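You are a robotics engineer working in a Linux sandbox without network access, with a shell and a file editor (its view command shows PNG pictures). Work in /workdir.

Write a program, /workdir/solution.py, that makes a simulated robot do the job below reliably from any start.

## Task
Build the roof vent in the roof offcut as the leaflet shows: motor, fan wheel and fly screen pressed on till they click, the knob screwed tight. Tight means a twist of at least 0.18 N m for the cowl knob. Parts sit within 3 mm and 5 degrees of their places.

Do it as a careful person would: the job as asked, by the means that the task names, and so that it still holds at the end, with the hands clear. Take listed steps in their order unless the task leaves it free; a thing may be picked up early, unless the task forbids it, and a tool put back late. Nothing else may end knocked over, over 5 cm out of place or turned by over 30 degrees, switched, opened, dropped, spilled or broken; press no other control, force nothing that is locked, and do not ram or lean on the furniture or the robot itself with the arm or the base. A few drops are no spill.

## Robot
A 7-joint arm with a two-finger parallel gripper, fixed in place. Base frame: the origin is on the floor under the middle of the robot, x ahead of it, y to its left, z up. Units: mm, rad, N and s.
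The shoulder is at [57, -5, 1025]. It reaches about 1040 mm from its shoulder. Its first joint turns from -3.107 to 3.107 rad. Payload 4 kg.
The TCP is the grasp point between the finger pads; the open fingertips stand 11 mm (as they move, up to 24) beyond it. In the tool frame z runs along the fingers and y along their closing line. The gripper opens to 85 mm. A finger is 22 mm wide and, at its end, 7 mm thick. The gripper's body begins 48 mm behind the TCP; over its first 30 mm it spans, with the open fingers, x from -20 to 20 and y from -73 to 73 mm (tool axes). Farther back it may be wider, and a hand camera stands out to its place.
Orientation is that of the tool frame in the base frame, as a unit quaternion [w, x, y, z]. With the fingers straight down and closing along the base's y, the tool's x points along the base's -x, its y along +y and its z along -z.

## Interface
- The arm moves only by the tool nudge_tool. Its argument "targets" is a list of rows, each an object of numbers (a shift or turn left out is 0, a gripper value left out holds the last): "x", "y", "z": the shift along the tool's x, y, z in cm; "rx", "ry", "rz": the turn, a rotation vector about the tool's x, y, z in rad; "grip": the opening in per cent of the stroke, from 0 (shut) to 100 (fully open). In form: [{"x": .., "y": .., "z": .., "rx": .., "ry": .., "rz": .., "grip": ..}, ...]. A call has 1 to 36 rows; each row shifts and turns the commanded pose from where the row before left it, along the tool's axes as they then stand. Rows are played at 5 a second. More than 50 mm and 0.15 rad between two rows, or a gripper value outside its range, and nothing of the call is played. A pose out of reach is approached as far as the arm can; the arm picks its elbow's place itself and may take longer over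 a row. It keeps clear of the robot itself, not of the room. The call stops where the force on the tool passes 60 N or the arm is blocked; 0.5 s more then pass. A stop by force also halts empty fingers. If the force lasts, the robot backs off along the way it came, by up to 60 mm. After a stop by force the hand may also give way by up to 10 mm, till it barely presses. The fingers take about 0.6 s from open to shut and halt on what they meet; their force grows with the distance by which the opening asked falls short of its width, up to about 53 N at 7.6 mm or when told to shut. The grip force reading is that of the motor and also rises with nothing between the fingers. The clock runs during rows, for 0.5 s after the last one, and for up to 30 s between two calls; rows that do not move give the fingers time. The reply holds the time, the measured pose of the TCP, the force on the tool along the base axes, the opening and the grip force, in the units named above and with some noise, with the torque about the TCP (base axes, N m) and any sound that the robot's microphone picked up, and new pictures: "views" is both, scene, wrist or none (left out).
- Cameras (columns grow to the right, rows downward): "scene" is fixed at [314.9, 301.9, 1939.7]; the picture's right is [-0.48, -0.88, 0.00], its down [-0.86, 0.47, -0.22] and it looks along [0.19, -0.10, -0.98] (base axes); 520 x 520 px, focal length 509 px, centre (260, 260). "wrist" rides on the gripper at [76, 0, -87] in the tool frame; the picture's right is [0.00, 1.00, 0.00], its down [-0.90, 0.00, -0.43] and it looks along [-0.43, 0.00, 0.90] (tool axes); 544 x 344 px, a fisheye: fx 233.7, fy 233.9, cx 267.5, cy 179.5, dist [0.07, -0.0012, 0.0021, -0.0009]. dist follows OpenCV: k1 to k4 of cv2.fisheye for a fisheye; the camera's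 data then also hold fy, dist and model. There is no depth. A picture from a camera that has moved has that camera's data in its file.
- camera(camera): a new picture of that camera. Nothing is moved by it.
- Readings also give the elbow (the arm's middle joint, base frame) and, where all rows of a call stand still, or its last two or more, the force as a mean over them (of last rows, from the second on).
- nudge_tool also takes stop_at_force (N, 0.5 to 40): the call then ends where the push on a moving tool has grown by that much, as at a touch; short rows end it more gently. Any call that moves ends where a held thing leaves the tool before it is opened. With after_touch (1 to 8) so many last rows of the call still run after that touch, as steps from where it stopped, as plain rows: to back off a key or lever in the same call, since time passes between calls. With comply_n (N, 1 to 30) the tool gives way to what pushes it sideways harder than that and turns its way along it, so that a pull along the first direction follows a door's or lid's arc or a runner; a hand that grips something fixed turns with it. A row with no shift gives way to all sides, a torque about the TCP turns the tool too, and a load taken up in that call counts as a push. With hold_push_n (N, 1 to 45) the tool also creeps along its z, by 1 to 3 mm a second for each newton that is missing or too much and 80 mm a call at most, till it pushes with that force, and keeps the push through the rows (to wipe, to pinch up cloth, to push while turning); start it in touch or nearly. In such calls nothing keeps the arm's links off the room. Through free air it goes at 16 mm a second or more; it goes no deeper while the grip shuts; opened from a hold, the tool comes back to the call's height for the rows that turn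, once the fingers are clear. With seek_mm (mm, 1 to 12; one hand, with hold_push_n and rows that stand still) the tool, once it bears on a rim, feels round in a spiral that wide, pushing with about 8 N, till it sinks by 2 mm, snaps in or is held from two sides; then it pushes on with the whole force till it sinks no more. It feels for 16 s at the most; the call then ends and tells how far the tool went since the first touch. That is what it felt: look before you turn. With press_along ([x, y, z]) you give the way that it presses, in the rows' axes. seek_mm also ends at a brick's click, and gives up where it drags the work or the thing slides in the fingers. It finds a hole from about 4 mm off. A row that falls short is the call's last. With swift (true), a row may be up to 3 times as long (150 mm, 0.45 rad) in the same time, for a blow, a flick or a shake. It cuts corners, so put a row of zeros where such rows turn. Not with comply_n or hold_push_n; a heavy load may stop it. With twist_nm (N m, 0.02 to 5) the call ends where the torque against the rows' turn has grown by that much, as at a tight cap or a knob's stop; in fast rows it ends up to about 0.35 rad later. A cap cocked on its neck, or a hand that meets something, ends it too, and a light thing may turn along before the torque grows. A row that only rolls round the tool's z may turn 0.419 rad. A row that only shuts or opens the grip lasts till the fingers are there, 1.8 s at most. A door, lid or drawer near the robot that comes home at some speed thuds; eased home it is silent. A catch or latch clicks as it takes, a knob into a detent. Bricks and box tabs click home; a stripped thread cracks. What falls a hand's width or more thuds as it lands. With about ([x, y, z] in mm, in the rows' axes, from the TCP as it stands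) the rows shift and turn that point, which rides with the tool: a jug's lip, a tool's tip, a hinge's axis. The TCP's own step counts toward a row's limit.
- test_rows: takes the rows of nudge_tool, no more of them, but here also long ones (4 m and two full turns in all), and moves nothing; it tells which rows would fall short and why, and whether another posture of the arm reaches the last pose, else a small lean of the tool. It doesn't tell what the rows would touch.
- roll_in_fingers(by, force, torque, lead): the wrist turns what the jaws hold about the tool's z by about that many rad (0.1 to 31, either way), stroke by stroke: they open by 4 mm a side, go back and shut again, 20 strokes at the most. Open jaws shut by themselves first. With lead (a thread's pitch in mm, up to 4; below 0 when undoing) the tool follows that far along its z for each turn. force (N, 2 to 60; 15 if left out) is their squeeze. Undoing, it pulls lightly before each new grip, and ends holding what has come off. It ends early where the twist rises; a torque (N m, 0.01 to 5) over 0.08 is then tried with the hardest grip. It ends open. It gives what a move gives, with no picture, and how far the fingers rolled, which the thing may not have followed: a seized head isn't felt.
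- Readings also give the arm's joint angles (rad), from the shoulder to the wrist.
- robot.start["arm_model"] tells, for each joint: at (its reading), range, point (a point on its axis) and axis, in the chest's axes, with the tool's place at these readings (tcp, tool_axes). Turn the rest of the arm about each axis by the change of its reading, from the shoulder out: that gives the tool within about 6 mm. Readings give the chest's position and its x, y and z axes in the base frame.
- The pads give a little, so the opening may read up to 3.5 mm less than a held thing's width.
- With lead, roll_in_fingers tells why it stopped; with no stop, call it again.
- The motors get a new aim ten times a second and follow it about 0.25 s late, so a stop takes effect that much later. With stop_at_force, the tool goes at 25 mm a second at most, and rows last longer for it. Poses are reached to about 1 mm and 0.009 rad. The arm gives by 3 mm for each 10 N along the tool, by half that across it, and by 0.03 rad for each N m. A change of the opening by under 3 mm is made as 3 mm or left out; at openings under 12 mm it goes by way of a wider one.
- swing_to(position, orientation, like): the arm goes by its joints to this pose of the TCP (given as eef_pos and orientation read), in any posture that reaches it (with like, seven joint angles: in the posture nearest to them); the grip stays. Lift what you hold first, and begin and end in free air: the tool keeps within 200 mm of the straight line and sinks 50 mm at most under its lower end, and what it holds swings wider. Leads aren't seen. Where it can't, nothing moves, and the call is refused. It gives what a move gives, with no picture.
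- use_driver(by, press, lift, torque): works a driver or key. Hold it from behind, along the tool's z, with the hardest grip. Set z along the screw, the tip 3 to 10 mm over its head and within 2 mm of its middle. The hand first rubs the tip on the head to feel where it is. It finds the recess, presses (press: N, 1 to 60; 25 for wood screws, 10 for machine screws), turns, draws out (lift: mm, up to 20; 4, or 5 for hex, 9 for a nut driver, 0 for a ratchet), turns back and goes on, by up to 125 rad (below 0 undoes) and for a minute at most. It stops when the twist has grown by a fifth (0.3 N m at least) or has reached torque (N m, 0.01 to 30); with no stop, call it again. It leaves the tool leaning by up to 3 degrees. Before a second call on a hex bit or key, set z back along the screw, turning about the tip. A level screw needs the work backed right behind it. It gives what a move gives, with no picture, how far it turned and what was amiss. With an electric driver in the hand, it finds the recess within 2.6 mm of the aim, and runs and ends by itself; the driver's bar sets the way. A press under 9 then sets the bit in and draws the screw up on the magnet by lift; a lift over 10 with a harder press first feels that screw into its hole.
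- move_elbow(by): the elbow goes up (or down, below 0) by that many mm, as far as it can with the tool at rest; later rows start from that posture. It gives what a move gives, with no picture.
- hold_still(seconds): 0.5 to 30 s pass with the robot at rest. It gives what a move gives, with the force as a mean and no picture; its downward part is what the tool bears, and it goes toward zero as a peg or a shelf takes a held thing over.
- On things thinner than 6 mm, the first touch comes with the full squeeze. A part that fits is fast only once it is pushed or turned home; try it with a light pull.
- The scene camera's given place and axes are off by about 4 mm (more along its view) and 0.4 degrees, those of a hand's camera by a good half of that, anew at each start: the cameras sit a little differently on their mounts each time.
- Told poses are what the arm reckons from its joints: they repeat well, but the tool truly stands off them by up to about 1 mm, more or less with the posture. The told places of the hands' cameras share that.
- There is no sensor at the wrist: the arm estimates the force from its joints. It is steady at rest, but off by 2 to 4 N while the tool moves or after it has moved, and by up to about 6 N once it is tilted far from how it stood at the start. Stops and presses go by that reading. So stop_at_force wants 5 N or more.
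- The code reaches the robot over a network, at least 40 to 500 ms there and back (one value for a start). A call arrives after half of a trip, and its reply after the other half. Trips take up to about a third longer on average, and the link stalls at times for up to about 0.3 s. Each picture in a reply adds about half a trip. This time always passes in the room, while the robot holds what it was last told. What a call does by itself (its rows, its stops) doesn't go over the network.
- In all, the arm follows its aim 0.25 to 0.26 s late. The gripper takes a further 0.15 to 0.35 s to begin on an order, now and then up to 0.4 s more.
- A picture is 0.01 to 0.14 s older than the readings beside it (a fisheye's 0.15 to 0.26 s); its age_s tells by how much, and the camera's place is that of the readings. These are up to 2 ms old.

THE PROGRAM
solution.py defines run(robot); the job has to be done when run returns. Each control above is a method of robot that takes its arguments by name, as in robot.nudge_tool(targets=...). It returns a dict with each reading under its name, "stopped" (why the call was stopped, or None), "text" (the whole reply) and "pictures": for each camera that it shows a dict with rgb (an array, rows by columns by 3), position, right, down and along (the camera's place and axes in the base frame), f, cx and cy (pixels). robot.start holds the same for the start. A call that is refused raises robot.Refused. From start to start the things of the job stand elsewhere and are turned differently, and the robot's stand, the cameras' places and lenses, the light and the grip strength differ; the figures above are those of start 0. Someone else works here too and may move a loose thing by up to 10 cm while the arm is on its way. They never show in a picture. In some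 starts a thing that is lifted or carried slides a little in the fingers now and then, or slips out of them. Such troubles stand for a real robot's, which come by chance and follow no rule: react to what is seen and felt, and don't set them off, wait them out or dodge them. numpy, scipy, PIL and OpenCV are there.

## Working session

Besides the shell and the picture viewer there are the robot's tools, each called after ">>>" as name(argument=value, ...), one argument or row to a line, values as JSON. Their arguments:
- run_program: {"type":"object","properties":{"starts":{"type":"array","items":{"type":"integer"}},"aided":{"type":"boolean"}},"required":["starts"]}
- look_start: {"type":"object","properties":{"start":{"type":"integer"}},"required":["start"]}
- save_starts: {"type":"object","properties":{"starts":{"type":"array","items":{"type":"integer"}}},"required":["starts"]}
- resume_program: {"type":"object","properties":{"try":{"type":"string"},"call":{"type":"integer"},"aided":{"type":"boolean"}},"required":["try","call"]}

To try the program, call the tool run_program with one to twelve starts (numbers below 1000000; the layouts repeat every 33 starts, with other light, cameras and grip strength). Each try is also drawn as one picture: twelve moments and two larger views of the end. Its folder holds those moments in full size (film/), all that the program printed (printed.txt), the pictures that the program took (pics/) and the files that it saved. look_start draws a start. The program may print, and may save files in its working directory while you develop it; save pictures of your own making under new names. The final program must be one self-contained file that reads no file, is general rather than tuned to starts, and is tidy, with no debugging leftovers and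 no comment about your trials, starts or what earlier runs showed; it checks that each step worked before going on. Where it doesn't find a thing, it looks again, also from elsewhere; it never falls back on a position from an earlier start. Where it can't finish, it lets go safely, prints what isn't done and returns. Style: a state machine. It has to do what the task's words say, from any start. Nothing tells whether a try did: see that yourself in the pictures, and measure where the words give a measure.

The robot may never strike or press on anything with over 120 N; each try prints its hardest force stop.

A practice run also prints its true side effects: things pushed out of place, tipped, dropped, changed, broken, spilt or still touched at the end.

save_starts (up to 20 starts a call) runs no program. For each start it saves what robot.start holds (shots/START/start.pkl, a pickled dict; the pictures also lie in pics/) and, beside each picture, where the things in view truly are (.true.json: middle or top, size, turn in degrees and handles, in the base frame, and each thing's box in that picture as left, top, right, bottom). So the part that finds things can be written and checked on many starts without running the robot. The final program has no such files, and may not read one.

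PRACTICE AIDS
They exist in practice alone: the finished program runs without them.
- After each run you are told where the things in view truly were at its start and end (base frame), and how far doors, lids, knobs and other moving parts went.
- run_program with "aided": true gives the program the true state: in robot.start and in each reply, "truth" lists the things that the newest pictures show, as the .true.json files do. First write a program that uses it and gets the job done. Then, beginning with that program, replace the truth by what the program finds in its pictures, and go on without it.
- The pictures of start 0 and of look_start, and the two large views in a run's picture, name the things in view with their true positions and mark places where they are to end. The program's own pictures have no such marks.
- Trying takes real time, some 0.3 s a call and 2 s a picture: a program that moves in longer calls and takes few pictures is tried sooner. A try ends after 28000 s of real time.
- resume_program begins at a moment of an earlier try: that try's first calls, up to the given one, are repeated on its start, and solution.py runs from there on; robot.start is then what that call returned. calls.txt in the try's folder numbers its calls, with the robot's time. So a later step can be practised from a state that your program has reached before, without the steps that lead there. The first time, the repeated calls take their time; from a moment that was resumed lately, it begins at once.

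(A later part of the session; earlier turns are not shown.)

>>> run_program(
  starts=[112,113,114,115,116,117,118,119,120,121,122,123],
  aided=true,
)

```text
start 112: the program ran to its end; ended at 993 s after 496 calls; force stops 0; side effects: none; picture: runs/024_start112/film.png
truly, at the start (base frame, mm): square seal middle [399.0, 450.0, 854.0], turned -91.0 degrees; vent body middle [589.0, 631.0, 876.0], turned 32.0 degrees; vent cowl middle [574.0, -2.0, 870.0], turned 156.0 degrees; fan motor middle [387.0, 135.0, 864.0], turned -14.0 degrees; fan wheel middle [382.0, 258.0, 861.0], turned -82.0 degrees; fly screen middle [370.0, 16.0, 886.0], turned -85.0 degrees; cowl knob middle [347.0, -145.0, 859.0], turned -87.0 degrees; roof offcut middle [565.0, 250.0, 870.0], turned -90.0 degrees
truly, at the end (base frame, mm): square seal middle [565.0, 250.0, 894.0], turned 180.0 degrees; vent body middle [565.0, 250.0, 908.0], turned -1.0 degrees; vent cowl middle [565.0, 250.0, 967.0], turned -174.0 degrees; cowl knob middle [565.0, 250.0, 997.0], turned 32.0 degrees; roof offcut middle [565.0, 250.0, 870.0], turned -90.0 degrees; vent leaflet middle [799.0, 250.0, 983.0], turned -90.0 degrees
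The vent is built.
END t 993.3 calls 496 pictures 119

start 113: the program ran to its end; ended at 924 s after 358 calls; force stops 0; side effects: none; picture: runs/024_start113/film.png
truly, at the start (base frame, mm): square seal middle [570.0, 393.0, 854.0], turned -178.0 degrees; vent body middle [741.0, 354.0, 876.0], turned -86.0 degrees; vent cowl middle [742.0, -165.0, 870.0], turned -79.0 degrees; fan motor middle [550.0, 32.0, 864.0], turned -144.0 degrees; fan wheel middle [536.0, 217.0, 861.0], turned -95.0 degrees; fly screen middle [566.0, -101.0, 886.0], turned -85.0 degrees; cowl knob middle [577.0, -220.0, 859.0], turned -121.0 degrees
truly, at the end (base frame, mm): square seal middle [728.0, 121.0, 894.0], turned -164.0 degrees; vent body middle [702.0, 304.0, 876.0], turned -90.0 degrees; vent cowl middle [742.0, -165.0, 870.0], turned -79.0 degrees; fan motor middle [550.0, 32.0, 864.0], turned -144.0 degrees; fan wheel middle [536.0, 217.0, 861.0], turned -95.0 degrees; fly screen middle [566.0, -101.0, 886.0], turned -85.0 degrees; cowl knob middle [577.0, -220.0, 859.0], turned -121.0 degrees; roof offcut middle [715.0, 100.0, 870.0], turned -90.0 degrees; vent leaflet middle [949.0, 100.0, 983.0], turned -90.0 degrees
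Not done (it did not go down onto its seat): vent body, fan motor, fan wheel, fly screen, vent cowl, cowl knob.
END t 923.6 calls 358 pictures 90

start 114: the program ran to its end; ended at 2210 s after 755 calls; force stops 0; side effects: none; picture: runs/024_start114/film.png
truly, at the start (base frame, mm): square seal middle [557.0, 445.0, 854.0], turned -39.0 degrees; vent body middle [772.0, 469.0, 876.0], turned -3.0 degrees; vent cowl middle [750.0, -100.0, 870.0], turned -90.0 degrees; fan motor middle [504.0, 131.0, 864.0], turned -169.0 degrees; fan wheel middle [531.0, 263.0, 861.0], turned 164.0 degrees; fly screen middle [580.0, -57.0, 886.0], turned -4.0 degrees; cowl knob middle [688.0, -246.0, 859.0], turned 61.0 degrees
truly, at the end (base frame, mm): vent body middle [715.0, 150.0, 908.0], turned 0.0 degrees; vent cowl middle [715.0, 150.0, 967.0], turned -14.0 degrees; cowl knob middle [844.0, 158.0, 866.0], turned 100.0 degrees; vent leaflet middle [949.0, 150.0, 983.0], turned -90.0 degrees; roof offcut middle [715.0, 150.0, 870.0], turned -90.0 degrees; fabric swatch middle [1150.0, 212.0, 852.0], its own corners [[1050.0, 261.0, 851.0], [1051.0, 261.0, 854.0], [1250.0, 256.0, 853.0], [1249.0, 258.0, 851.0]], 52% lying open; fabric swatch middle [1150.0, 452.0, 852.0], its own corners [[1050.0, 501.0, 851.0], [1051.0, 501.0, 854.0], [1250.0, 496.0, 853.0], [1249.0, 498.0, 851.0]], 52% lying open
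Not done (no grasp has room and is in reach): cowl knob.
END t 2210.2 calls 755 pictures 243

start 115: the program ran to its end; ended at 651 s after 304 calls; force stops 0; side effects: none; picture: runs/024_start115/film.png
truly, at the start (base frame, mm): square seal middle [494.0, 319.0, 854.0], turned 63.0 degrees; vent body middle [695.0, 441.0, 876.0], turned -110.0 degrees; vent cowl middle [638.0, -259.0, 870.0], turned -9.0 degrees; fan motor middle [487.0, -52.0, 864.0], turned 89.0 degrees; fan wheel middle [356.0, 51.0, 861.0], turned -63.0 degrees; fly screen middle [436.0, -342.0, 886.0], turned 67.0 degrees; cowl knob middle [404.0, -166.0, 859.0], turned 165.0 degrees; roof offcut middle [565.0, 100.0, 870.0], turned -90.0 degrees
truly, at the end (base frame, mm): square seal middle [475.0, 400.0, 854.0], turned 65.0 degrees; vent body middle [695.0, 441.0, 876.0], turned -110.0 degrees; vent cowl middle [638.0, -259.0, 870.0], turned -9.0 degrees; fan motor middle [487.0, -52.0, 864.0], turned 89.0 degrees; fan wheel middle [356.0, 51.0, 861.0], turned -63.0 degrees; fly screen middle [436.0, -342.0, 886.0], turned 67.0 degrees; cowl knob middle [404.0, -166.0, 859.0], turned 165.0 degrees; roof offcut middle [565.0, 100.0, 870.0], turned -90.0 degrees
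Not done (the grip missed): square seal, vent body, fan motor, fan wheel, fly screen, vent cowl, cowl knob.
END t 650.9 calls 304 pictures 94

start 116: the program ran to its end; ended at 584 s after 192 calls; force stops 0; side effects: none; picture: runs/024_start116/film.png
truly, at the start (base frame, mm): square seal middle [394.0, 529.0, 854.0], turned 92.0 degrees; vent body middle [584.0, 584.0, 876.0], turned -53.0 degrees; vent cowl middle [553.0, 7.0, 870.0], turned -85.0 degrees; fan motor middle [400.0, 225.0, 864.0], turned 42.0 degrees; fan wheel middle [365.0, 331.0, 861.0], turned 27.0 degrees; fly screen middle [374.0, 36.0, 886.0], turned -89.0 degrees; cowl knob middle [391.0, 160.0, 859.0], turned 41.0 degrees
truly, at the end (base frame, mm): vent body middle [566.0, 299.0, 908.0], turned -90.0 degrees; vent cowl middle [553.0, 7.0, 870.0], turned -85.0 degrees; fan motor middle [400.0, 225.0, 864.0], turned 42.0 degrees; fan wheel middle [405.0, 381.0, 861.0], turned 27.0 degrees; fly screen middle [374.0, 36.0, 886.0], turned -89.0 degrees; cowl knob middle [391.0, 160.0, 859.0], turned 41.0 degrees; roof offcut middle [565.0, 300.0, 870.0], turned -90.0 degrees; vent leaflet middle [799.0, 300.0, 983.0], turned -90.0 degrees
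Not done (it does not lie where it was looked for): vent body, fan motor, fan wheel, fly screen, vent cowl, cowl knob.
END t 583.8 calls 192 pictures 85

start 117: the program ran to its end; ended at 1067 s after 324 calls; force stops 0; side effects: none; picture: runs/024_start117/film.png
truly, at the start (base frame, mm): square seal middle [565.0, 423.0, 854.0], turned -1.0 degrees; vent body middle [785.0, 478.0, 876.0], turned -18.0 degrees; vent cowl middle [741.0, -188.0, 870.0], turned -176.0 degrees; fan motor middle [499.0, 37.0, 864.0], turned -178.0 degrees; fan wheel middle [477.0, 179.0, 861.0], turned -4.0 degrees; fly screen middle [550.0, -72.0, 886.0], turned 89.0 degrees; cowl knob middle [510.0, -179.0, 859.0], turned -117.0 degrees; roof offcut middle [665.0, 150.0, 870.0], turned -90.0 degrees
truly, at the end (base frame, mm): vent body middle [664.0, 151.0, 908.0], turned 0.0 degrees; vent cowl middle [741.0, -188.0, 870.0], turned -176.0 degrees; fan motor middle [672.0, 147.0, 913.0], turned 137.0 degrees; fan wheel middle [477.0, 179.0, 861.0], turned -4.0 degrees; fly screen middle [550.0, -72.0, 886.0], turned 89.0 degrees; cowl knob middle [510.0, -179.0, 859.0], turned -117.0 degrees; roof offcut middle [665.0, 150.0, 870.0], turned -90.0 degrees; vent leaflet middle [891.0, 138.0, 983.0], turned -88.0 degrees; fabric swatch middle [1100.0, 212.0, 852.0], its own corners [[1000.0, 261.0, 851.0], [1001.0, 261.0, 854.0], [1200.0, 256.0, 853.0], [1199.0, 258.0, 851.0]], 52% lying open
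Not done (the fingers met something): fan motor, fan wheel, fly screen, vent cowl, cowl knob.
END t 1067.3 calls 324 pictures 109

start 118: the program ran to its end; ended at 644 s after 191 calls; force stops 0; side effects: none; picture: runs/024_start118/film.png
truly, at the start (base frame, mm): square seal middle [419.0, 392.0, 854.0], turned 56.0 degrees; vent body middle [609.0, 374.0, 876.0], turned -177.0 degrees; vent cowl middle [591.0, -193.0, 870.0], turned -90.0 degrees; fan motor middle [371.0, 18.0, 864.0], turned 53.0 degrees; fan wheel middle [376.0, 196.0, 861.0], turned -81.0 degrees; fly screen middle [411.0, -124.0, 886.0], turned -87.0 degrees; cowl knob middle [417.0, -279.0, 859.0], turned 60.0 degrees; roof offcut middle [565.0, 100.0, 870.0], turned -90.0 degrees
truly, at the end (base frame, mm): vent body middle [564.0, 101.0, 908.0], turned 180.0 degrees; vent cowl middle [591.0, -193.0, 870.0], turned -90.0 degrees; fan motor middle [371.0, 18.0, 864.0], turned 53.0 degrees; fan wheel middle [376.0, 196.0, 861.0], turned -81.0 degrees; fly screen middle [411.0, -124.0, 886.0], turned -87.0 degrees; cowl knob middle [417.0, -279.0, 859.0], turned 60.0 degrees; roof offcut middle [565.0, 100.0, 870.0], turned -90.0 degrees; vent leaflet middle [797.0, 92.0, 983.0], turned -90.0 degrees
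Not done (it does not lie where it was looked for): vent body, fan motor, fan wheel, fly screen, vent cowl, cowl knob.
END t 643.9 calls 191 pictures 84

start 119: the program ran to its end; ended at 1206 s after 498 calls; force stops 0; side effects: none; picture: runs/024_start119/film.png
truly, at the start (base frame, mm): square seal middle [450.0, 496.0, 854.0], turned 170.0 degrees; vent body middle [629.0, 408.0, 876.0], turned -100.0 degrees; vent cowl middle [646.0, -66.0, 870.0], turned 93.0 degrees; fan motor middle [418.0, 237.0, 864.0], turned 45.0 degrees; fan wheel middle [430.0, 76.0, 861.0], turned 83.0 degrees; fly screen middle [432.0, -122.0, 886.0], turned -84.0 degrees; cowl knob middle [656.0, -243.0, 859.0], turned -85.0 degrees
truly, at the end (base frame, mm): vent body middle [615.0, 150.0, 908.0], turned -91.0 degrees; vent cowl middle [615.0, 149.0, 967.0], turned 114.0 degrees; cowl knob middle [615.0, 150.0, 997.0], turned 52.0 degrees; roof offcut middle [615.0, 150.0, 870.0], turned -90.0 degrees; vent leaflet middle [849.0, 150.0, 983.0], turned -90.0 degrees
The vent is built.
END t 1205.6 calls 498 pictures 125

start 120: the program ran to its end; ended at 1052 s after 302 calls; force stops 0; side effects: none; picture: runs/024_start120/film.png
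truly, at the start (base frame, mm): square seal middle [495.0, 494.0, 854.0], turned -120.0 degrees; vent body middle [685.0, 394.0, 876.0], turned 5.0 degrees; vent cowl middle [711.0, -164.0, 870.0], turned -96.0 degrees; fan motor middle [607.0, -28.0, 864.0], turned 99.0 degrees; fan wheel middle [482.0, 257.0, 861.0], turned 80.0 degrees; fly screen middle [500.0, -60.0, 886.0], turned -4.0 degrees; cowl knob middle [508.0, -201.0, 859.0], turned 104.0 degrees; roof offcut middle [665.0, 150.0, 870.0], turned -90.0 degrees
truly, at the end (base frame, mm): vent body middle [664.0, 151.0, 908.0], turned 0.0 degrees; vent cowl middle [711.0, -164.0, 870.0], turned -96.0 degrees; fan motor middle [673.0, 184.0, 914.0], turned 128.0 degrees; fan wheel middle [482.0, 257.0, 861.0], turned 80.0 degrees; fly screen middle [500.0, -60.0, 886.0], turned -4.0 degrees; cowl knob middle [508.0, -201.0, 859.0], turned 104.0 degrees; vent leaflet middle [881.0, 160.0, 983.0], turned -89.0 degrees; roof offcut middle [665.0, 150.0, 870.0], turned -90.0 degrees; fabric swatch middle [1100.0, 212.0, 852.0], its own corners [[1000.0, 261.0, 851.0], [1001.0, 261.0, 854.0], [1200.0, 256.0, 853.0], [1199.0, 258.0, 851.0]], 52% lying open; fabric swatch middle [1100.0, 452.0, 852.0], its own corners [[1000.0, 501.0, 851.0], [1001.0, 501.0, 854.0], [1200.0, 496.0, 853.0], [1199.0, 498.0, 851.0]], 52% lying open
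Not done (no grasp has room and is in reach): fan motor, fan wheel, fly screen, vent cowl, cowl knob.
END t 1052.0 calls 302 pictures 102

start 121: the program ran to its end; ended at 569 s after 194 calls; force stops 0; side effects: none; picture: runs/024_start121/film.png
truly, at the start (base frame, mm): square seal middle [505.0, 483.0, 854.0], turned 126.0 degrees; vent body middle [715.0, 572.0, 876.0], turned -150.0 degrees; vent cowl middle [650.0, -50.0, 870.0], turned -90.0 degrees; fan motor middle [455.0, 106.0, 864.0], turned 107.0 degrees; fan wheel middle [425.0, 248.0, 861.0], turned -146.0 degrees; fly screen middle [449.0, -72.0, 886.0], turned -26.0 degrees; cowl knob middle [490.0, -224.0, 859.0], turned 61.0 degrees; lining carpet piece middle [652.0, -482.0, 851.0], its own corners [[530.0, -357.0, 854.0], [525.0, -595.0, 851.0], [766.0, -602.0, 852.0], [771.0, -363.0, 851.0]], 100% lying open
truly, at the end (base frame, mm): vent body middle [615.0, 200.0, 908.0], turned 90.0 degrees; vent cowl middle [650.0, -50.0, 870.0], turned -90.0 degrees; fan motor middle [455.0, 106.0, 864.0], turned 107.0 degrees; fan wheel middle [425.0, 248.0, 861.0], turned -146.0 degrees; fly screen middle [449.0, -72.0, 886.0], turned -26.0 degrees; cowl knob middle [490.0, -224.0, 859.0], turned 61.0 degrees; roof offcut middle [615.0, 200.0, 870.0], turned -90.0 degrees; vent leaflet middle [849.0, 200.0, 983.0], turned -90.0 degrees
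Not done (it does not lie where it was looked for): vent body, fan motor, fan wheel, fly screen, vent cowl, cowl knob.
END t 568.9 calls 194 pictures 85

start 122: the program ran to its end; ended at 661 s after 220 calls; force stops 0; side effects: none; picture: runs/024_start122/film.png
truly, at the start (base frame, mm): square seal middle [491.0, 398.0, 854.0], turned -27.0 degrees; vent body middle [695.0, 435.0, 876.0], turned 159.0 degrees; vent cowl middle [650.0, -150.0, 870.0], turned -90.0 degrees; fan motor middle [430.0, 9.0, 864.0], turned 13.0 degrees; fan wheel middle [426.0, 152.0, 861.0], turned -48.0 degrees; fly screen middle [639.0, -369.0, 886.0], turned -53.0 degrees; cowl knob middle [469.0, -221.0, 859.0], turned -61.0 degrees
truly, at the end (base frame, mm): square seal middle [597.0, 277.0, 876.0], turned -104.0 degrees; vent body middle [610.0, 324.0, 892.0], turned 87.0 degrees; vent cowl middle [650.0, -150.0, 870.0], turned -90.0 degrees; fan motor middle [430.0, 9.0, 864.0], turned 13.0 degrees; fan wheel middle [426.0, 152.0, 861.0], turned -48.0 degrees; fly screen middle [639.0, -369.0, 886.0], turned -53.0 degrees; cowl knob middle [469.0, -221.0, 859.0], turned -61.0 degrees; roof offcut middle [615.0, 100.0, 870.0], turned -90.0 degrees; vent leaflet middle [849.0, 100.0, 983.0], turned -90.0 degrees
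Not done (it does not lie where it was looked for): vent body, fan motor, fan wheel, fly screen, vent cowl, cowl knob.
END t 660.9 calls 220 pictures 93

start 123: the program ran to its end; ended at 1615 s after 504 calls; force stops 0; side effects: none; picture: runs/024_start123/film.png
truly, at the start (base frame, mm): square seal middle [437.0, 506.0, 854.0], turned -92.0 degrees; vent body middle [622.0, 525.0, 876.0], turned 109.0 degrees; vent cowl middle [657.0, -156.0, 870.0], turned -93.0 degrees; fan motor middle [527.0, 386.0, 864.0], turned -165.0 degrees; fan wheel middle [483.0, -78.0, 861.0], turned 9.0 degrees; fly screen middle [415.0, 93.0, 886.0], turned 35.0 degrees; cowl knob middle [550.0, 17.0, 859.0], turned 94.0 degrees; roof offcut middle [615.0, 200.0, 870.0], turned -90.0 degrees
truly, at the end (base frame, mm): square seal middle [616.0, 200.0, 894.0], turned -180.0 degrees; vent body middle [616.0, 201.0, 908.0], turned 90.0 degrees; vent cowl middle [615.0, 201.0, 967.0], turned -43.0 degrees; cowl knob middle [653.0, 408.0, 859.0], turned -79.0 degrees; roof offcut middle [615.0, 200.0, 870.0], turned -90.0 degrees; vent leaflet middle [840.0, 289.0, 983.0], turned -92.0 degrees; fabric swatch middle [1050.0, 22.0, 852.0], its own corners [[950.0, 71.0, 851.0], [951.0, 71.0, 854.0], [1150.0, 66.0, 853.0], [1149.0, 68.0, 851.0]], 51% lying open; fabric swatch middle [1050.0, 262.0, 852.0], its own corners [[950.0, 311.0, 851.0], [951.0, 311.0, 854.0], [1150.0, 306.0, 853.0], [1149.0, 308.0, 851.0]], 52% lying open
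Not done (it is not where it was): cowl knob.
END t 1614.6 calls 504 pictures 147
```

```bash
cd /workdir; ls; ls runs | tail -30; wc -l src/*; cat dev/build.sh; cat dev/sum.sh; cat dev/log.sh
```

```text
dev
pics
runs
shots
solution.py
src
start0
021_start15
021_start2
021_start26
021_start45
021_start50
022_start100
022_start101
022_start102
022_start103
022_start104
022_start105
022_start106
022_start107
022_start108
022_start109
022_start110
022_start111
023_start109
024_start112
024_start113
024_start114
024_start115
024_start116
024_start117
024_start118
024_start119
024_start120
024_start121
024_start122
024_start123
   97 src/a_geometry.py
  208 src/b_models.py
  326 src/c_vision.py
  191 src/d_planning.py
  156 src/e_arm.py
  587 src/f_job.py
 1565 total
#!/bin/bash
cd /workdir; cat src/[a-z]_*.py > solution.py; [ "$1" = final ] || cat dev/wrap.py $1 >> solution.py; python3 -c "import solution" && wc -l solution.py
#!/bin/bash
# sum.sh RUNPREFIX
for d in /workdir/runs/$1*; do echo "#### $(basename $d)"; awk '/^== /{st=$0} /^    mount/{print} /^[a-zA-Z]/{print "   " st " -> " $0} /REFUSED|force on the tool passed|left the tool|blocked|heard: [^s]/{print "   " st " :: " substr($0,7,330)}' $d/log.txt | cut -c1-${2:-330}; done
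#!/bin/bash
# log.sh run from-pattern lines
sed -n "/$2/,\$p" /workdir/runs/$1/log.txt | grep -v '    cpu\|picture v' | sed "s/stopped in row \([0-9]*\): the force on the tool changed.*/TOUCH \1/; s/'mean force: [^']*',\? \?//; s/\[\]$//; s/^ *//" | cut -c1-${4:-200} | head -${3:-60}
```

```bash
cd /workdir; cat src/a_geometry.py src/b_models.py src/c_vision.py
```

```text
"""Builds the roof vent in the roof offcut: seal, body, motor, fan wheel, fly screen, cowl, knob.

The file holds, in this order: geometry, models of the parts, vision, motion planning, the arm,
and the job as a state machine. Lengths are mm, angles rad, forces N. A pose is a 4 x 4 matrix
in the base frame; a part's own frame lies in the middle of its foot, with z along its axis.
"""
import contextlib
import enum
import functools
import itertools
import math
from collections import namedtuple

import cv2
import numpy as np
from scipy.spatial.transform import Rotation

# ---------------------------------------------------------------- geometry

X, Y, Z = np.eye(3)
DOWN = np.diag([1.0, -1.0, -1.0])       # fingers down, the hand camera on the +x side


def turn(vector):
    return cv2.Rodrigues(np.asarray(vector, float))[0]


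def turn_of(rotation):
    return Rotation.from_matrix(rotation).as_rotvec()


def frame(place=(0, 0, 0), rotation=np.eye(3)):
    pose = np.eye(4)
    pose[:3, :3], pose[:3, 3] = rotation, place
    return pose


def upright(x, y, z, yaw=0.0):
    return frame((x, y, z), turn(Z * yaw))


def inverse(pose):
    return frame(-pose[:3, 3] @ pose[:3, :3], pose[:3, :3].T)


def apply(pose, points):
    return np.asarray(points, float) @ pose[:3, :3].T + pose[:3, 3]


def shifted(pose, by):
    return frame(pose[:3, 3] + by, pose[:3, :3])


def wrap(angle, period=2 * math.pi):
    return (angle + period / 2) % period - period / 2


def heading(angle):
    return np.array([math.cos(angle), math.sin(angle), 0.0])


def unit(vectors):
    return vectors / (np.linalg.norm(vectors, axis=-1, keepdims=True) + 1e-9)


def yaw_of(pose):
    return math.atan2(pose[1, 0] - pose[0, 1], pose[0, 0] + pose[1, 1])


def tilt_of(pose):
    return math.acos(np.clip(pose[2, 2], -1, 1))


def apart(a, b):
    """The level distance between two poses."""
    return math.hypot(*(a[:2, 3] - b[:2, 3]))


def ramp(values, low, high):
    return np.clip((values - low) / (high - low), 0, 1)


def circle(radius, z, count=16):
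    angles = np.arange(count) * 2 * math.pi / count
    return np.c_[radius * np.cos(angles), radius * np.sin(angles), np.full(count, float(z))]


def square(half, z, count=4, longer=0.0, span=0.8):
    """Points on the four sides, `count` on each; `longer` adds to the half length along y."""
    along, ones = np.linspace(-span, span, count), np.ones(count)
    sides = np.r_[np.c_[ones, along], np.c_[-along, ones], np.c_[-ones, -along], np.c_[along, -ones]]
    return np.c_[sides * (half, half + longer), np.full(4 * count, float(z))]


def line(a, b, count):
    return np.linspace(np.asarray(a, float), np.asarray(b, float), count)


# ---------------------------------------------------------------- models

class Ring:
    """An upright tube or disc, round or four-sided.

    `edges` names the edges that the cameras can rely on: T and B are the outer top and bottom
    edges, t and b the inner ones, S the flanks. They count where they lie on the outline;
    those in `creases` also show where they lie between two visible faces.
    """

    def __init__(self, outer, bottom, top, inner=0.0, sided=False, longer=0.0, edges='TBS', creases=''):
        self.outer, self.inner, self.bottom, self.top = outer, inner, bottom, top
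        self.sided, self.longer, self.edges, self.creases = sided, longer, edges, creases

    def holds(self, points, margin):
        x, y, z = np.abs(points[..., 0]), np.abs(points[..., 1]), points[..., 2]
        outer = np.maximum(x, y - self.longer) if self.sided else np.hypot(x, y)
        inside = (outer < self.outer + margin) & (z > self.bottom - margin) & (z < self.top + margin)
        if self.inner:
            inside &= (np.maximum(x, y) if self.sided else outer) > self.inner - margin
        return inside

    def outline(self, eye):
        """Points and tangents of the edges that show from `eye`."""
        for name in self.edges.replace('S', ''):
            outer, top = name.isupper(), name in 'Tt'
            size, z = self.outer if outer else self.inner, self.top if top else self.bottom
            if self.sided:
                points = square(size, z, 14, self.longer * outer, 0.85)
                normals = np.repeat([X, Y, -X, -Y], 14, axis=0)
            else:
                points = circle(size, z, int(np.clip(size * 2.5, 10, 64)))
                normals = unit(points * (1, 1, 0))
            wall_shows = ((eye - points) * normals).sum(1) * (1 if outer else -1) > 0
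            face_shows = (eye[2] > z) == top
            shows = (wall_shows | face_shows) if name in self.creases else (wall_shows != face_shows)
            yield points[shows], np.cross(Z, normals[shows])
        distance = math.hypot(eye[0], eye[1])
        if 'S' in self.edges and distance > self.outer:
            for side in (-1, 1):
                foot = self.outer * heading(math.atan2(eye[1], eye[0]) + side * math.acos(self.outer / distance))
                count = max(2, int((self.top - self.bottom) / 3))
                yield line(foot + Z * (self.bottom + 1.5), foot + Z * (self.top - 1.5), count), np.tile(Z, (count, 1))

    def skin(self, step=22):
        rings = [(self.outer, self.top)] + [(size, self.bottom) for size in np.arange(self.outer, self.inner, -step)]
        return np.concatenate([square(size, z, 154 // step, self.longer, 1) if self.sided
                               else circle(size, z, int(5.5 * size / step) + 5) for size, z in rings])


class Block:
    """A box between two corners; `slope` shears it along x as z rises."""

    def __init__(self, low, high, slope=0.0):
        self.low, self.high, self.slope = np.minimum(low, high), np.maximum(low, high), slope

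    def holds(self, points, margin):
        points = points - self.slope * points[..., 2:] * X
        return ((points > self.low - margin) & (points < self.high + margin)).all(-1)

    def outline(self, eye):
        return ()

    def skin(self):
        counts = np.maximum(2, np.ceil((self.high - self.low) / 22).astype(int) + 1)
        grid = np.array(list(itertools.product(*map(range, counts))))
        grid = grid[((grid == 0) | (grid == counts - 1)).sum(1) >= 2]
        points = self.low + grid * (self.high - self.low) / (counts - 1)
        return points + self.slope * points[:, 2:] * X


class Shape:
    """A thing made of solids.

    `wires` are further edges, each from one point to another. `marks` are groups of points with
    the colour class to be seen there. `period` is the turn after which it looks the same again
    (0 for a round thing), and `rest` its pose as it lies on the bench.
    """

    def __init__(self, name, solids, wires=(), marks=(), period=0.0, rest=np.eye(4)):
        self.name, self.solids, self.marks, self.period, self.rest = name, solids, marks, period, rest
        self.wires = []
        for a, b in wires:
            points = line(a, b, int(np.clip(math.dist(a, b) / 5, 2, 14)) + 2)[1:-1]
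            self.wires.append((points, np.tile(unit(np.subtract(b, a)), (len(points), 1))))
        self.skin = np.concatenate([solid.skin() for solid in solids])
        self.radius = np.linalg.norm(self.skin, axis=1).max()

    def holds(self, pose, points, margin):
        local = apply(inverse(pose), points)
        inside = np.zeros(local.shape[:-1], bool)
        near = (local * local).sum(-1) < (self.radius + 2 * abs(margin)) ** 2
        for solid in self.solids if near.any() else ():
            inside[near] |= solid.holds(local[near], margin)
        return inside

    def outline(self, pose, eye):
        """Points and tangents, in the thing's own frame, of the edges that show from `eye`."""
        local = apply(inverse(pose), eye)
        pieces = [piece for solid in self.solids for piece in solid.outline(local)] + self.wires
        return np.concatenate([piece[0] for piece in pieces]), np.concatenate([piece[1] for piece in pieces])


def blade_wires():
    corners = [(12, -5.2, 4.4), (42.75, -11.2, 2.3), (45.75, 0, 6.2), (42.75, 11.2, 10.1), (12, 5.2, 8.0)]
    for blade in range(6):
        turned = apply(upright(0, 0, 0, blade * math.pi / 3), corners)
        yield from zip(turned, turned[1:])


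def on_side(radius, middle):
    """The rest pose of a cylinder that lies with its axis along x."""
    return frame((-middle, 0, radius), turn(Y * math.pi / 2))


@functools.lru_cache(maxsize=None)
def hand_shape(gap):
    """The gripper at an opening, with its camera and the wrist, in the tool frame."""
    tip, half = fingertip(gap), gap / 2
    solids = [Block((-20, -64 - gap / 9, -92), (20, 64 + gap / 9, tip - 62)),
              Block((-38, -43, -150), (38, 43, -78)),
              Block((20, -18, -105), (93, 18, -68)),
              Block((-44, -44, -340), (44, 44, -150)),
              Block((44, -45, -190), (85, 45, -140))]
    for side in (-1, 1):
        solids += [Block((-11, side * half, tip - 14), (11, side * (half + 7.5), tip)),
                   Block((-11, side * half, tip - 37), (11, side * (half + 12), tip - 14)),
                   Block((-15, side * half, tip - 48), (15, side * (half + 24), tip - 37)),
                   Block((-20, side * min(half, 14), tip - 62), (20, side * (half + 42 - gap / 8), tip - 48))]
    return Shape('hand', solids)


def fingertip(gap):
    """How far the fingertips stand beyond the TCP at an opening."""
    return 24 - 0.91 * (57.15 - math.sqrt(57.15 ** 2 - (gap / 2 - 4.5) ** 2))


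QUARTER = math.pi / 2
OFFCUT_TOP = 40.0
OFFCUT = Shape(
    'roof offcut', [Ring(100, 0, OFFCUT_TOP, 55.5, True, 10, edges='Tt', creases='Tt')], period=math.pi,
    marks=[('plate', np.r_[square(68, 40), square(90, 40, longer=10)]), ('dark', square(35, 36)),
           ('not plate', square(114, 40, longer=10))])
LEAFLET = Shape(
    'leaflet', [Block((0, -210, 0), (200, 210, 265), slope=0.56)], period=2 * math.pi,
    wires=[((0, -210, 1), (0, 210, 1)), ((149, -210, 265), (149, 210, 265)),
           ((0, -210, 1), (149, -210, 265)), ((0, 210, 1), (149, 210, 265))],
    marks=[('paper', line((8, -195, 15), (8, 195, 15), 12)),
           ('paper', np.r_[line((11, -198, 20), (135, -198, 240), 5), line((11, 198, 20), (135, 198, 240), 5)]),
           ('not paper', line((-12, -195, 0), (-12, 195, 0), 12)),
           ('not paper', np.r_[line((11, -226, 20), (135, -226, 240), 5), line((11, 226, 20), (135, 226, 240), 5)])])
SEAL = Shape(
    'square seal', [Ring(68.8, 0.3, 7.5, 55.8, True, edges='TBtb')], period=QUARTER,
    marks=[('dark', square(62.5, 5, 5)), ('wood', square(42, 0)), ('wood', square(82, 3))])
BODY = Shape(
    'vent body', [Ring(72.3, 16.3, 19.3, 50, True, edges='TB'), Ring(54, 19, 51.7, 49.8, edges='Tt', creases='t'),
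                  Ring(54, 0, 16.3, 50, True, edges=''), Ring(18.3, 3, 18.5, 14.5, edges='T', creases='T')],
    period=QUARTER,
    marks=[('white', square(66, 19, 4, span=0.9)), ('wood', square(90, 12)), ('not white', circle(33, 30))])
MOTOR_SOLIDS = [Ring(13.5, 0, 6.8, creases='T'), Ring(13.4, 6.8, 29.5, edges='T', creases='T'),
                Ring(4.9, 29.5, 31.5, edges='T', creases='T'), Ring(1.9, 31.5, 42, edges='S')]
MOTOR = Shape(
    'fan motor', MOTOR_SOLIDS,
    marks=[('metal', circle(9, 30, 8)), ('wood', circle(40, 12))])
MOTOR_ON_SIDE = Shape(
    'fan motor', MOTOR_SOLIDS, period=2 * math.pi, rest=on_side(14, 15),
    marks=[('dark', line((-12, -8, 24), (-12, 8, 24), 3)),
           ('metal', np.r_[line((0, -6, 26), (0, 6, 26), 3), line((9, -6, 26), (9, 6, 26), 3)]),
           ('wood', circle(33, 12))])
WHEEL = Shape(
    'fan wheel', [Ring(10.5, 0, 22, edges=''), Ring(45.5, 2, 10, edges='')], blade_wires(), period=math.pi / 3,
    marks=[('blue', np.r_[circle(5, 18, 3), circle(22, 7, 6), circle(36, 7, 6)]), ('wood', circle(58, 5))])
SCREEN = Shape(
    'fly screen', [Ring(58, 0, 29, edges='T', creases='T'), Ring(12, 29, 43, edges=''), Ring(3, 43, 72, edges='S')],
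    marks=[('grey', np.r_[circle(26, 29, 8), circle(50, 29)]), ('wood', circle(76, 14))])
COWL = Shape(
    'vent cowl', [Ring(82, 0, 2, 74, edges='TB'), Ring(75, 3, 8, 64, edges=''), Ring(66, 9, 15, 55, edges=''),
                  Ring(58, 16, 20, edges=''), Ring(14, 20, 41, 3.3, edges='t', creases='t')],
    marks=[('white', np.r_[circle(30, 24, 8), circle(52, 20, 8)]), ('white', circle(73, 8)), ('wood', circle(96, 2))])
KNOB = Shape(
    'cowl knob', [Ring(8, 0, 3.5, edges=''), Ring(16.15, 3.5, 16), Ring(12, 16, 18.5, edges='')],
    marks=[('glossy black', np.r_[circle(4, 12, 3), circle(11, 12, 8)]), ('wood', circle(31, 8))])
KNOB_SOLIDS = [Ring(8, 0, 3.5, edges='B'), Ring(16.15, 3.5, 16), Ring(13.5, 16, 18.5, edges='T')]
KNOB_ON_SIDE = Shape(
    'cowl knob', KNOB_SOLIDS, period=2 * math.pi, rest=on_side(16.15, 9.75),
    marks=[('glossy black', np.r_[line((0, -10, 26), (0, 10, 26), 5), circle(3, 16, 4)]), ('wood', circle(29, 14))])
KNOB_FLIPPED = Shape(
    'cowl knob', [Ring(8, 0, 3.5, 3, edges='b', creases='b')] + KNOB.solids[1:], rest=frame(Z * 18.5, DOWN),
    marks=[('glossy black', circle(11, 14, 8)), ('wood', circle(31, 8))])

# How a part is held: on a wall `radius` from its axis (0: across the axis), from height `low` to `high`.
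Hold = namedtuple('Hold', 'radius low high width opening leans')
# Heights of a part's foot over the bench: `clear` of its mate, lying `loose` on it, and `home`.
# `press` is the opening at which the fingertips push it home, and the height on it where they bear.
# `on_side` and `flipped` are the other ways in which it may lie.
Part = namedtuple('Part', 'shape hold clear loose home press on_side flipped', defaults=(None,) * 3)
SLIGHT_LEANS = (0.0, 0.15, 0.3, 0.45)
PARTS = [
    Part(SEAL, Hold(62.3, 1.2, 8, 13, 36, (0.0, 0.15, 0.3, 0.5)), 40, 40, 40),
    Part(BODY, Hold(51, 26, 52, 6, 28, (0.0, 0.2, 0.35, 0.5, 0.65, 0.8, 0.95)), 48, 32, 32),
    Part(MOTOR, Hold(0, 16, 30, 28, 50, SLIGHT_LEANS), 51, 38, 37, (13, 30), MOTOR_ON_SIDE),
    Part(WHEEL, Hold(0, 11.5, 22, 22, 44, SLIGHT_LEANS), 79, 71.5, 69.5, (0, 22)),
    Part(SCREEN, Hold(0, 31, 43, 24, 46, SLIGHT_LEANS), 85, 77, 76, (34, 29)),
    Part(COWL, Hold(0, 29, 41, 28, 50, SLIGHT_LEANS + (0.6,)), 124, 96, 96),
    Part(KNOB, Hold(0, 3, 18, 32, 54, SLIGHT_LEANS), 148, 143, 137, None, KNOB_ON_SIDE, KNOB_FLIPPED),
]


# ---------------------------------------------------------------- vision

Sighting = namedtuple('Sighting', 'pose support count')     # support: the share of `count` edge points seen
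CELL = 3.0
GRID_X, GRID_Y = np.arange(-150, 1250, CELL), np.arange(-800, 1100, CELL)


def sample(image, pixels, outside=0.0):
    """The image at pixel positions of any layout."""
    flat = pixels.reshape(-1, 2).astype(np.float32)
    padded = np.resize(flat, (len(flat) // 512 + 1, 512, 2))
    values = cv2.remap(image, padded, None, cv2.INTER_LINEAR, borderValue=(outside,) * 3)
    return values.reshape(-1, *image.shape[2:])[:len(flat)].reshape(pixels.shape[:-1] + image.shape[2:])


class View:
    """One picture with its camera. `cover` lists the (shape, pose) pairs that may hide things in it."""
< truncated lines 324-351 >
... 0.48 * self.width
        return inside

    def shows(self, points, own=()):
        """Which points are in the picture and hidden neither by the cover nor by the things in `own`."""
        shown = self.in_picture(self.project(points))
        lengths = np.linalg.norm(self.eye - points, axis=1)[:, None]
        steps = np.hstack([np.minimum(np.arange(2, 130, 2.0), lengths - 45),
                           np.maximum(lengths - np.arange(45, 150, 3.0), 2)])
        rays = points[:, None] + unit(self.eye - points)[:, None] * steps[..., None]
        for things, margin in ((self.cover, 1.5), (own, -0.4)):
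            for shape, pose in things:
                shown &= ~shape.holds(pose, rays, margin).any(1)
        return shown

    def colour(self, name):
        """How well each pixel fits a colour class, from 0 to 1. Colours are taken relative to the wood."""
        if self.classes is None:
            log = np.log(self.image + 8)
            light, cool = log.mean(2), log[..., 2] - log[..., 0]
            lit = cool[light > np.percentile(light, 30)]
            warm = lit[lit < np.percentile(lit, 85) - 0.18]
            cool = cool - (np.median(warm) if warm.size else lit.min())
            weight = (np.abs(cool) < 0.12) * (light > 3.8) + np.float32(1e-4)
            small = [cv2.GaussianBlur(a[::4, ::4], (0, 0), 10) for a in (weight * light, weight)]
            light = light - cv2.resize(small[0] / small[1], light.shape[::-1])
            neutral, dark, blue = ramp(cool, 0.17, 0.32), ramp(-light, 0.3, 0.65), ramp(cool, 0.72, 1.0)
            grey = neutral * ramp(light, -1.0, -0.6) * ramp(-light, -0.4, -0.15) * (1 - blue)
            self.classes = {
                'wood': (1 - neutral) * ramp(light, -0.9, -0.5), 'dark': dark * (1 - blue), 'blue': blue,
                'metal': neutral * (1 - dark) * (1 - blue), 'white': neutral * ramp(light, 0.0, 0.22) * (1 - blue),
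                'grey': grey, 'glossy black': np.maximum(dark * (1 - blue), 0.6 * grey),
                'paper': neutral * ramp(light, -0.25, 0.05) * (1 - blue),
                'plate': ramp(cool, 0.3, 0.5) * ramp(light, -0.4, -0.1)}
        return 1 - self.classes[name[4:]] if name.startswith('not ') else self.classes[name]

    def layer(self, name, z):
        """A colour class as seen from above, on the level plane at height z."""
        z = round(z / 4) * 4
        if z not in self.layers:
            pixels = self.project(np.dstack([*np.meshgrid(GRID_X, GRID_Y), np.full((len(GRID_Y), len(GRID_X)), z)]))
            pixels[~self.in_picture(pixels)] = -9
            self.layers[z] = pixels.astype(np.float32)
        if (name, z) not in self.layers:
            self.layers[name, z] = cv2.remap(self.colour(name), self.layers[z], None, cv2.INTER_LINEAR, borderValue=0.3)
        return self.layers[name, z]

    def grain(self):
        """The direction of the edges, as the cosine and sine of twice their normal's angle, weighed by contrast."""
        if 'grain' not in self.layers:
            log = np.log(self.image + 20)
            du, dv = (cv2.Sobel(log, -1, *order, scale=1 / 8) for order in ((1, 0), (0, 1)))
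            uu, vv, uv = (du * du).sum(2), (dv * dv).sum(2), (du * dv).sum(2)
            field = np.dstack([uu - vv, 2 * uv]) / (uu + vv + 0.05 ** 2)[..., None]
            self.layers['grain'] = cv2.GaussianBlur(field, (0, 0), 1.0)
        return self.layers['grain']

    def edges(self, shape, pose):
        """The thing's visible edge points (own frame), their pixels and their normals in the picture."""
        points, tangents = shape.outline(pose, self.eye)
        solid = [(shape, pose)] if not shape.wires else []
        shown = self.shows(apply(pose, points), solid)
        points, tangents = points[shown], tangents[shown]
        pixels = self.project(apply(pose, points))
        along = unit(self.project(apply(pose, points + 0.3 * tangents)) - pixels)
        return points, pixels, along[:, ::-1] * (1, -1)

    def nearest_edges(self, pixels, normals, width):
        """For each pixel the offset along its normal to the likeliest edge, and whether there is one."""
        steps = np.arange(-width - 1, width + 1.01, 0.5)
        along = normals[:, ::-1] * (-1, 1)
        strip = pixels[:, None, None] + normals[:, None, None] * steps[:, None, None] \
            + along[:, None, None] * np.array([-1.0, 0, 1])[:, None]
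        profile = sample(self.image, strip).mean(2)
        slope = np.linalg.norm(profile[:, 2:] - profile[:, :-2], axis=2)
        left, middle, right = slope[:, :-2], slope[:, 1:-1], slope[:, 2:]
        merit = np.where((middle >= right) & (middle > left), middle * np.exp(-(steps[2:-2] / width) ** 2), 0)
        best = np.arange(len(pixels)), merit.argmax(1)
        curve = np.minimum(left[best] - 2 * middle[best] + right[best], -1e-6)
        offsets = steps[2:-2][best[1]] + np.clip(0.25 * (left[best] - right[best]) / curve, -0.5, 0.5)
        return offsets, merit[best] > np.clip(profile.mean((1, 2)) / 20, 2, 4)


def yaws_of(shape, step):
    return np.arange(0, shape.period, step) if shape.period else [0.0]


def colour_peaks(view, shape, level, count=3):
    """The places on a level where the colours fit the thing best: (score, pose), the best first."""
    size = max(np.abs(points[:, :2]).max() for _, points in shape.marks)
    pad = int(size * 1.5 / CELL) + 1
    rows, columns = len(GRID_Y) - 2 * pad, len(GRID_X) - 2 * pad
    best, best_yaw = np.zeros((2, rows, columns), np.float32)
    for yaw in yaws_of(shape, min(0.45, 11 / size)):
        score = np.ones_like(best)
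        for name, points in shape.marks:
            total = np.zeros_like(best)
            for x, y, z in apply(upright(0, 0, level, yaw), points):
                row, column = pad + round(y / CELL), pad + round(x / CELL)
                total += view.layer(name, z)[row:row + rows, column:column + columns]
            score *= (total / len(points)) ** (2 if name == 'wood' else 1)
        best_yaw[score > best] = yaw
        best = np.maximum(best, score)
    best, peaks = cv2.GaussianBlur(best, (0, 0), 1), []
    for _ in range(count):
        row, column = np.unravel_index(best.argmax(), best.shape)
        pose = upright(GRID_X[pad + column], GRID_Y[pad + row], level, best_yaw[row, column])
        peaks.append((float(best[row, column]), pose @ shape.rest))
        cv2.circle(best, (int(column), int(row)), int(size / CELL), 0, -1)
    return peaks


def colour_fit(view, shape, pose):
    """How well the colours on the thing itself fit it at this pose, from 0 to 1."""
    score = 1.0
    for name, points in shape.marks:
        if name != 'wood':
            pixels = view.project(apply(pose @ inverse(shape.rest), points))
            score *= sample(view.colour(name), pixels, 0.3).mean()
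    return score


def edge_scores(view, shape, pose, shifts):
    """How well the thing's edges agree with the picture when it is moved by each of the shifts."""
    points, _, normals = view.edges(shape, pose)
    if len(points) < 8:
        return np.zeros(len(shifts))
    doubled = np.c_[normals[:, 0] ** 2 - normals[:, 1] ** 2, 2 * normals[:, 0] * normals[:, 1]]
    return (sample(view.grain(), view.project(apply(pose, points) + shifts[:, None])) * doubled).sum(2).mean(1)


def best_match(view, shape, poses, shifts, by_colour=False):
    """Of the poses, each moved by any of the shifts, the one whose edges agree best with the picture."""
    best = 0, poses[0]
    for pose in poses:
        scores = edge_scores(view, shape, pose, shifts)
        moved = shifted(pose, shifts[scores.argmax()])
        score = scores.max() * (0.3 + colour_fit(view, shape, moved) if by_colour else 1)
        if score > best[0]:
            best = score, moved
    return best[1]


def shifts_in(first, second, reach, step):
    steps = np.arange(-reach, reach + 0.1, step)
    return np.array([a * first + b * second for a in steps for b in steps])


def turned_about(pivot, axis, angles, pose):
    return [pivot @ frame(rotation=turn(axis * angle)) @ inverse(pivot) @ pose for angle in angles]


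def fit(views, shape, pose, spread, about=None, mount_spread=(0,) * 6, widths=(5, 4, 3, 2, 2, 1.5)):
    """Fits a thing's edges to the pictures.

    `spread` is how far the pose may be off: three shifts and three turns along the axes of the
    frame `about`. With `mount_spread` the views' common camera mount is fitted too, and changed.
    """
    about = frame(pose[:3, 3]) if about is None else about
    spread = np.r_[spread, mount_spread].astype(float)
    free, start, cameras = np.flatnonzero(spread), inverse(about) @ pose, [view.camera for view in views]

    def unpack(values):
        step = np.zeros(12)
        step[free] = values * spread[free]
        return about @ frame(step[:3], turn(step[3:6])) @ start, frame(step[6:9], turn(step[9:]))

    def misses(values, found):
        moved, mount = unpack(values)
        return np.concatenate([((view.project(apply(moved, points), camera @ mount) - pixels) * normals).sum(1)
                               for view, camera, (points, pixels, normals) in zip(views, cameras, found)])

    values = np.zeros(len(free))
    for width in widths:
        found, count = [], 0
        for view in views:
            points, pixels, normals = view.edges(shape, pose)
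            offsets, seen = view.nearest_edges(pixels, normals, width)
            found.append((points[seen], (pixels + normals * offsets[:, None])[seen], normals[seen]))
            count += len(points)
        if count < 8:
            return Sighting(pose, 0.0, 0)
        for _ in range(4):
            miss = misses(values, found)
            slopes = np.array([misses(values + 1e-3 * step, found) - miss for step in np.eye(len(free))]).T / 1e-3
            weights = 1.5 / (1 + (miss / (0.3 * width)) ** 2)
            values -= np.linalg.solve((slopes.T * weights) @ slopes + np.eye(len(free)),
                                      (slopes.T * weights) @ miss + values)
        pose, mount = unpack(values)
        for view, camera in zip(views, cameras):
            view.camera = camera @ mount
    return Sighting(pose, float((np.abs(misses(values, found)) < 1).sum() / count), count)


def sight(view, shape, guess, reach=12, turn_by=None, z_spread=0.0):
    """Finds a resting thing near a guess; `turn_by` limits the search for its yaw."""
    step = 2.5 / shape.radius + 0.02
    yaws = yaws_of(shape, step) if turn_by is None or not shape.period else np.arange(-turn_by, turn_by + 0.01, step)
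    poses = turned_about(frame((guess @ inverse(shape.rest))[:3, 3]), Z, yaws, guess)
    pose = best_match(view, shape, poses, shifts_in(X, Y, reach, 2.0), by_colour=True)
    return fit([view], shape, pose, (5, 5, z_spread, 0, 0, 0.15 * bool(shape.period)), widths=(3, 2, 2, 1.5))


def plainest(first, *others):
    """The first sighting, unless another fits the picture better by more than it departs from that one."""
    def merit(other):
        change = inverse(first.pose) @ other.pose
        return other.support - 0.12 - 0.4 * tilt_of(change) - 0.006 * np.linalg.norm(change[:3, 3])

    best = max(others, key=merit)
    return best if merit(best) > first.support else first


def sight_in_hand(view, shape, tool, guess):
    """Finds the held part, which can slide and swing between the pads."""
    pads, spin = tool @ frame(Z * 16), 0.08 * bool(shape.period)
    kept = fit([view], shape, guess, (1, 0.7, 0, 0, 0, spin), pads, widths=(3, 2, 1.5))
    if kept.support > 0.87:
        return kept
    poses = turned_about(pads, Y, np.arange(-0.3, 0.31, 0.04), guess)
    far = best_match(view, shape, poses, shifts_in(tool[:3, 0], tool[:3, 2], 10.5, 1.5))
    return plainest(kept, *(fit([view], shape, pose, (2.5, 0.7, 2.5, 0.03, 0.05, spin), pads, widths=(4, 3, 2, 2, 1.5))
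                            for pose in (guess, far)))



def resting_places(shape, ground, middle, reach):
    """The ways in which a fallen thing may lie near `middle`: pairs of a pose and the shifts that go with it.

    `ground` gives the heights of what is there, for any points. The thing lies as low as it can.
    """
    points = apply(shape.rest, np.concatenate([solid.skin(9) for solid in shape.solids]))
    centre = Z * np.median(points[:, 2])
    size, pad = int(reach / CELL), int(shape.radius / CELL) + 8
    steps = np.arange(-size - pad, size + pad + 1) * CELL
    grid = np.dstack(np.meshgrid(steps, steps)) + middle[:2]
    heights, inner = ground(grid), slice(pad, -pad)
    tilts = [0 * Z] + [heading(side) * tilt for tilt in np.arange(0.12, 0.9, 0.12)
                       for side in np.linspace(0, 2 * math.pi, int(8 + 16 * tilt), endpoint=False)]
    for yaw in yaws_of(shape, 0.2):
        poses = [frame(rotation=turn(tilt) @ turn(Z * yaw)) @ frame(-centre) for tilt in tilts]
        rests = np.full((len(poses), 2 * size + 1, 2 * size + 1), -np.inf, np.float32)
        for pose, rest in zip(poses, rests):
            for x, y, z in apply(pose, points).tolist():
                row, column = pad + round(y / CELL), pad + round(x / CELL)
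                np.maximum(rest, heights[row:row + len(rest), column:column + len(rest)] - z, out=rest)
        for pose, rest, low in zip(poses, rests, rests < rests.min(0) + 0.035 * shape.radius):
            if low.any():
                yield pose @ shape.rest, np.c_[grid[inner, inner][low], rest[low]]


def locate(views, shape, places):
    """The sightings of a fallen thing at the likeliest of its resting places, with their scores."""
    def colours(pose, shifts):
        total = 0
        for view in views:
            score = 1
            for name, points in shape.marks:
                pixels = view.project(apply(pose @ inverse(shape.rest), points) + shifts[:, None])
                score = score * sample(view.colour('not ' + shape.marks[0][0] if name == 'wood' else name), pixels, 0.3).mean(1)
            total = total + score / len(views)
        return total

    def edges(pose, shifts):
        return sum(edge_scores(view, shape, pose, shifts) for view in views) / len(views)

    seeds = []
    for pose, shifts in places:
        scores = colours(pose, shifts)
        for _ in range(3):
            best = scores.argmax()
            near = np.linalg.norm(shifts - shifts[best], axis=1) < 12
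            seeds.append((scores[best], pose, shifts[best], shifts[near]))
            scores[near] = 0
    matches = []
    for _, pose, first, shifts in sorted(seeds, key=lambda seed: -seed[0])[:40]:
        scores = edges(shifted(pose, first), shifts - first) * colours(pose, shifts)
        matches.append((scores.max(), shifted(pose, shifts[scores.argmax()])))
    for _, pose in sorted(matches, key=lambda match: -match[0])[:8]:
        found = fit(views, shape, pose, (4, 4, 4, 0.08, 0.08, 0.1 * bool(shape.period)), widths=(7, 5, 4, 3, 2, 1.5))
        yield found.support * colours(found.pose, np.zeros((1, 3)))[0] ** 0.5, found
```

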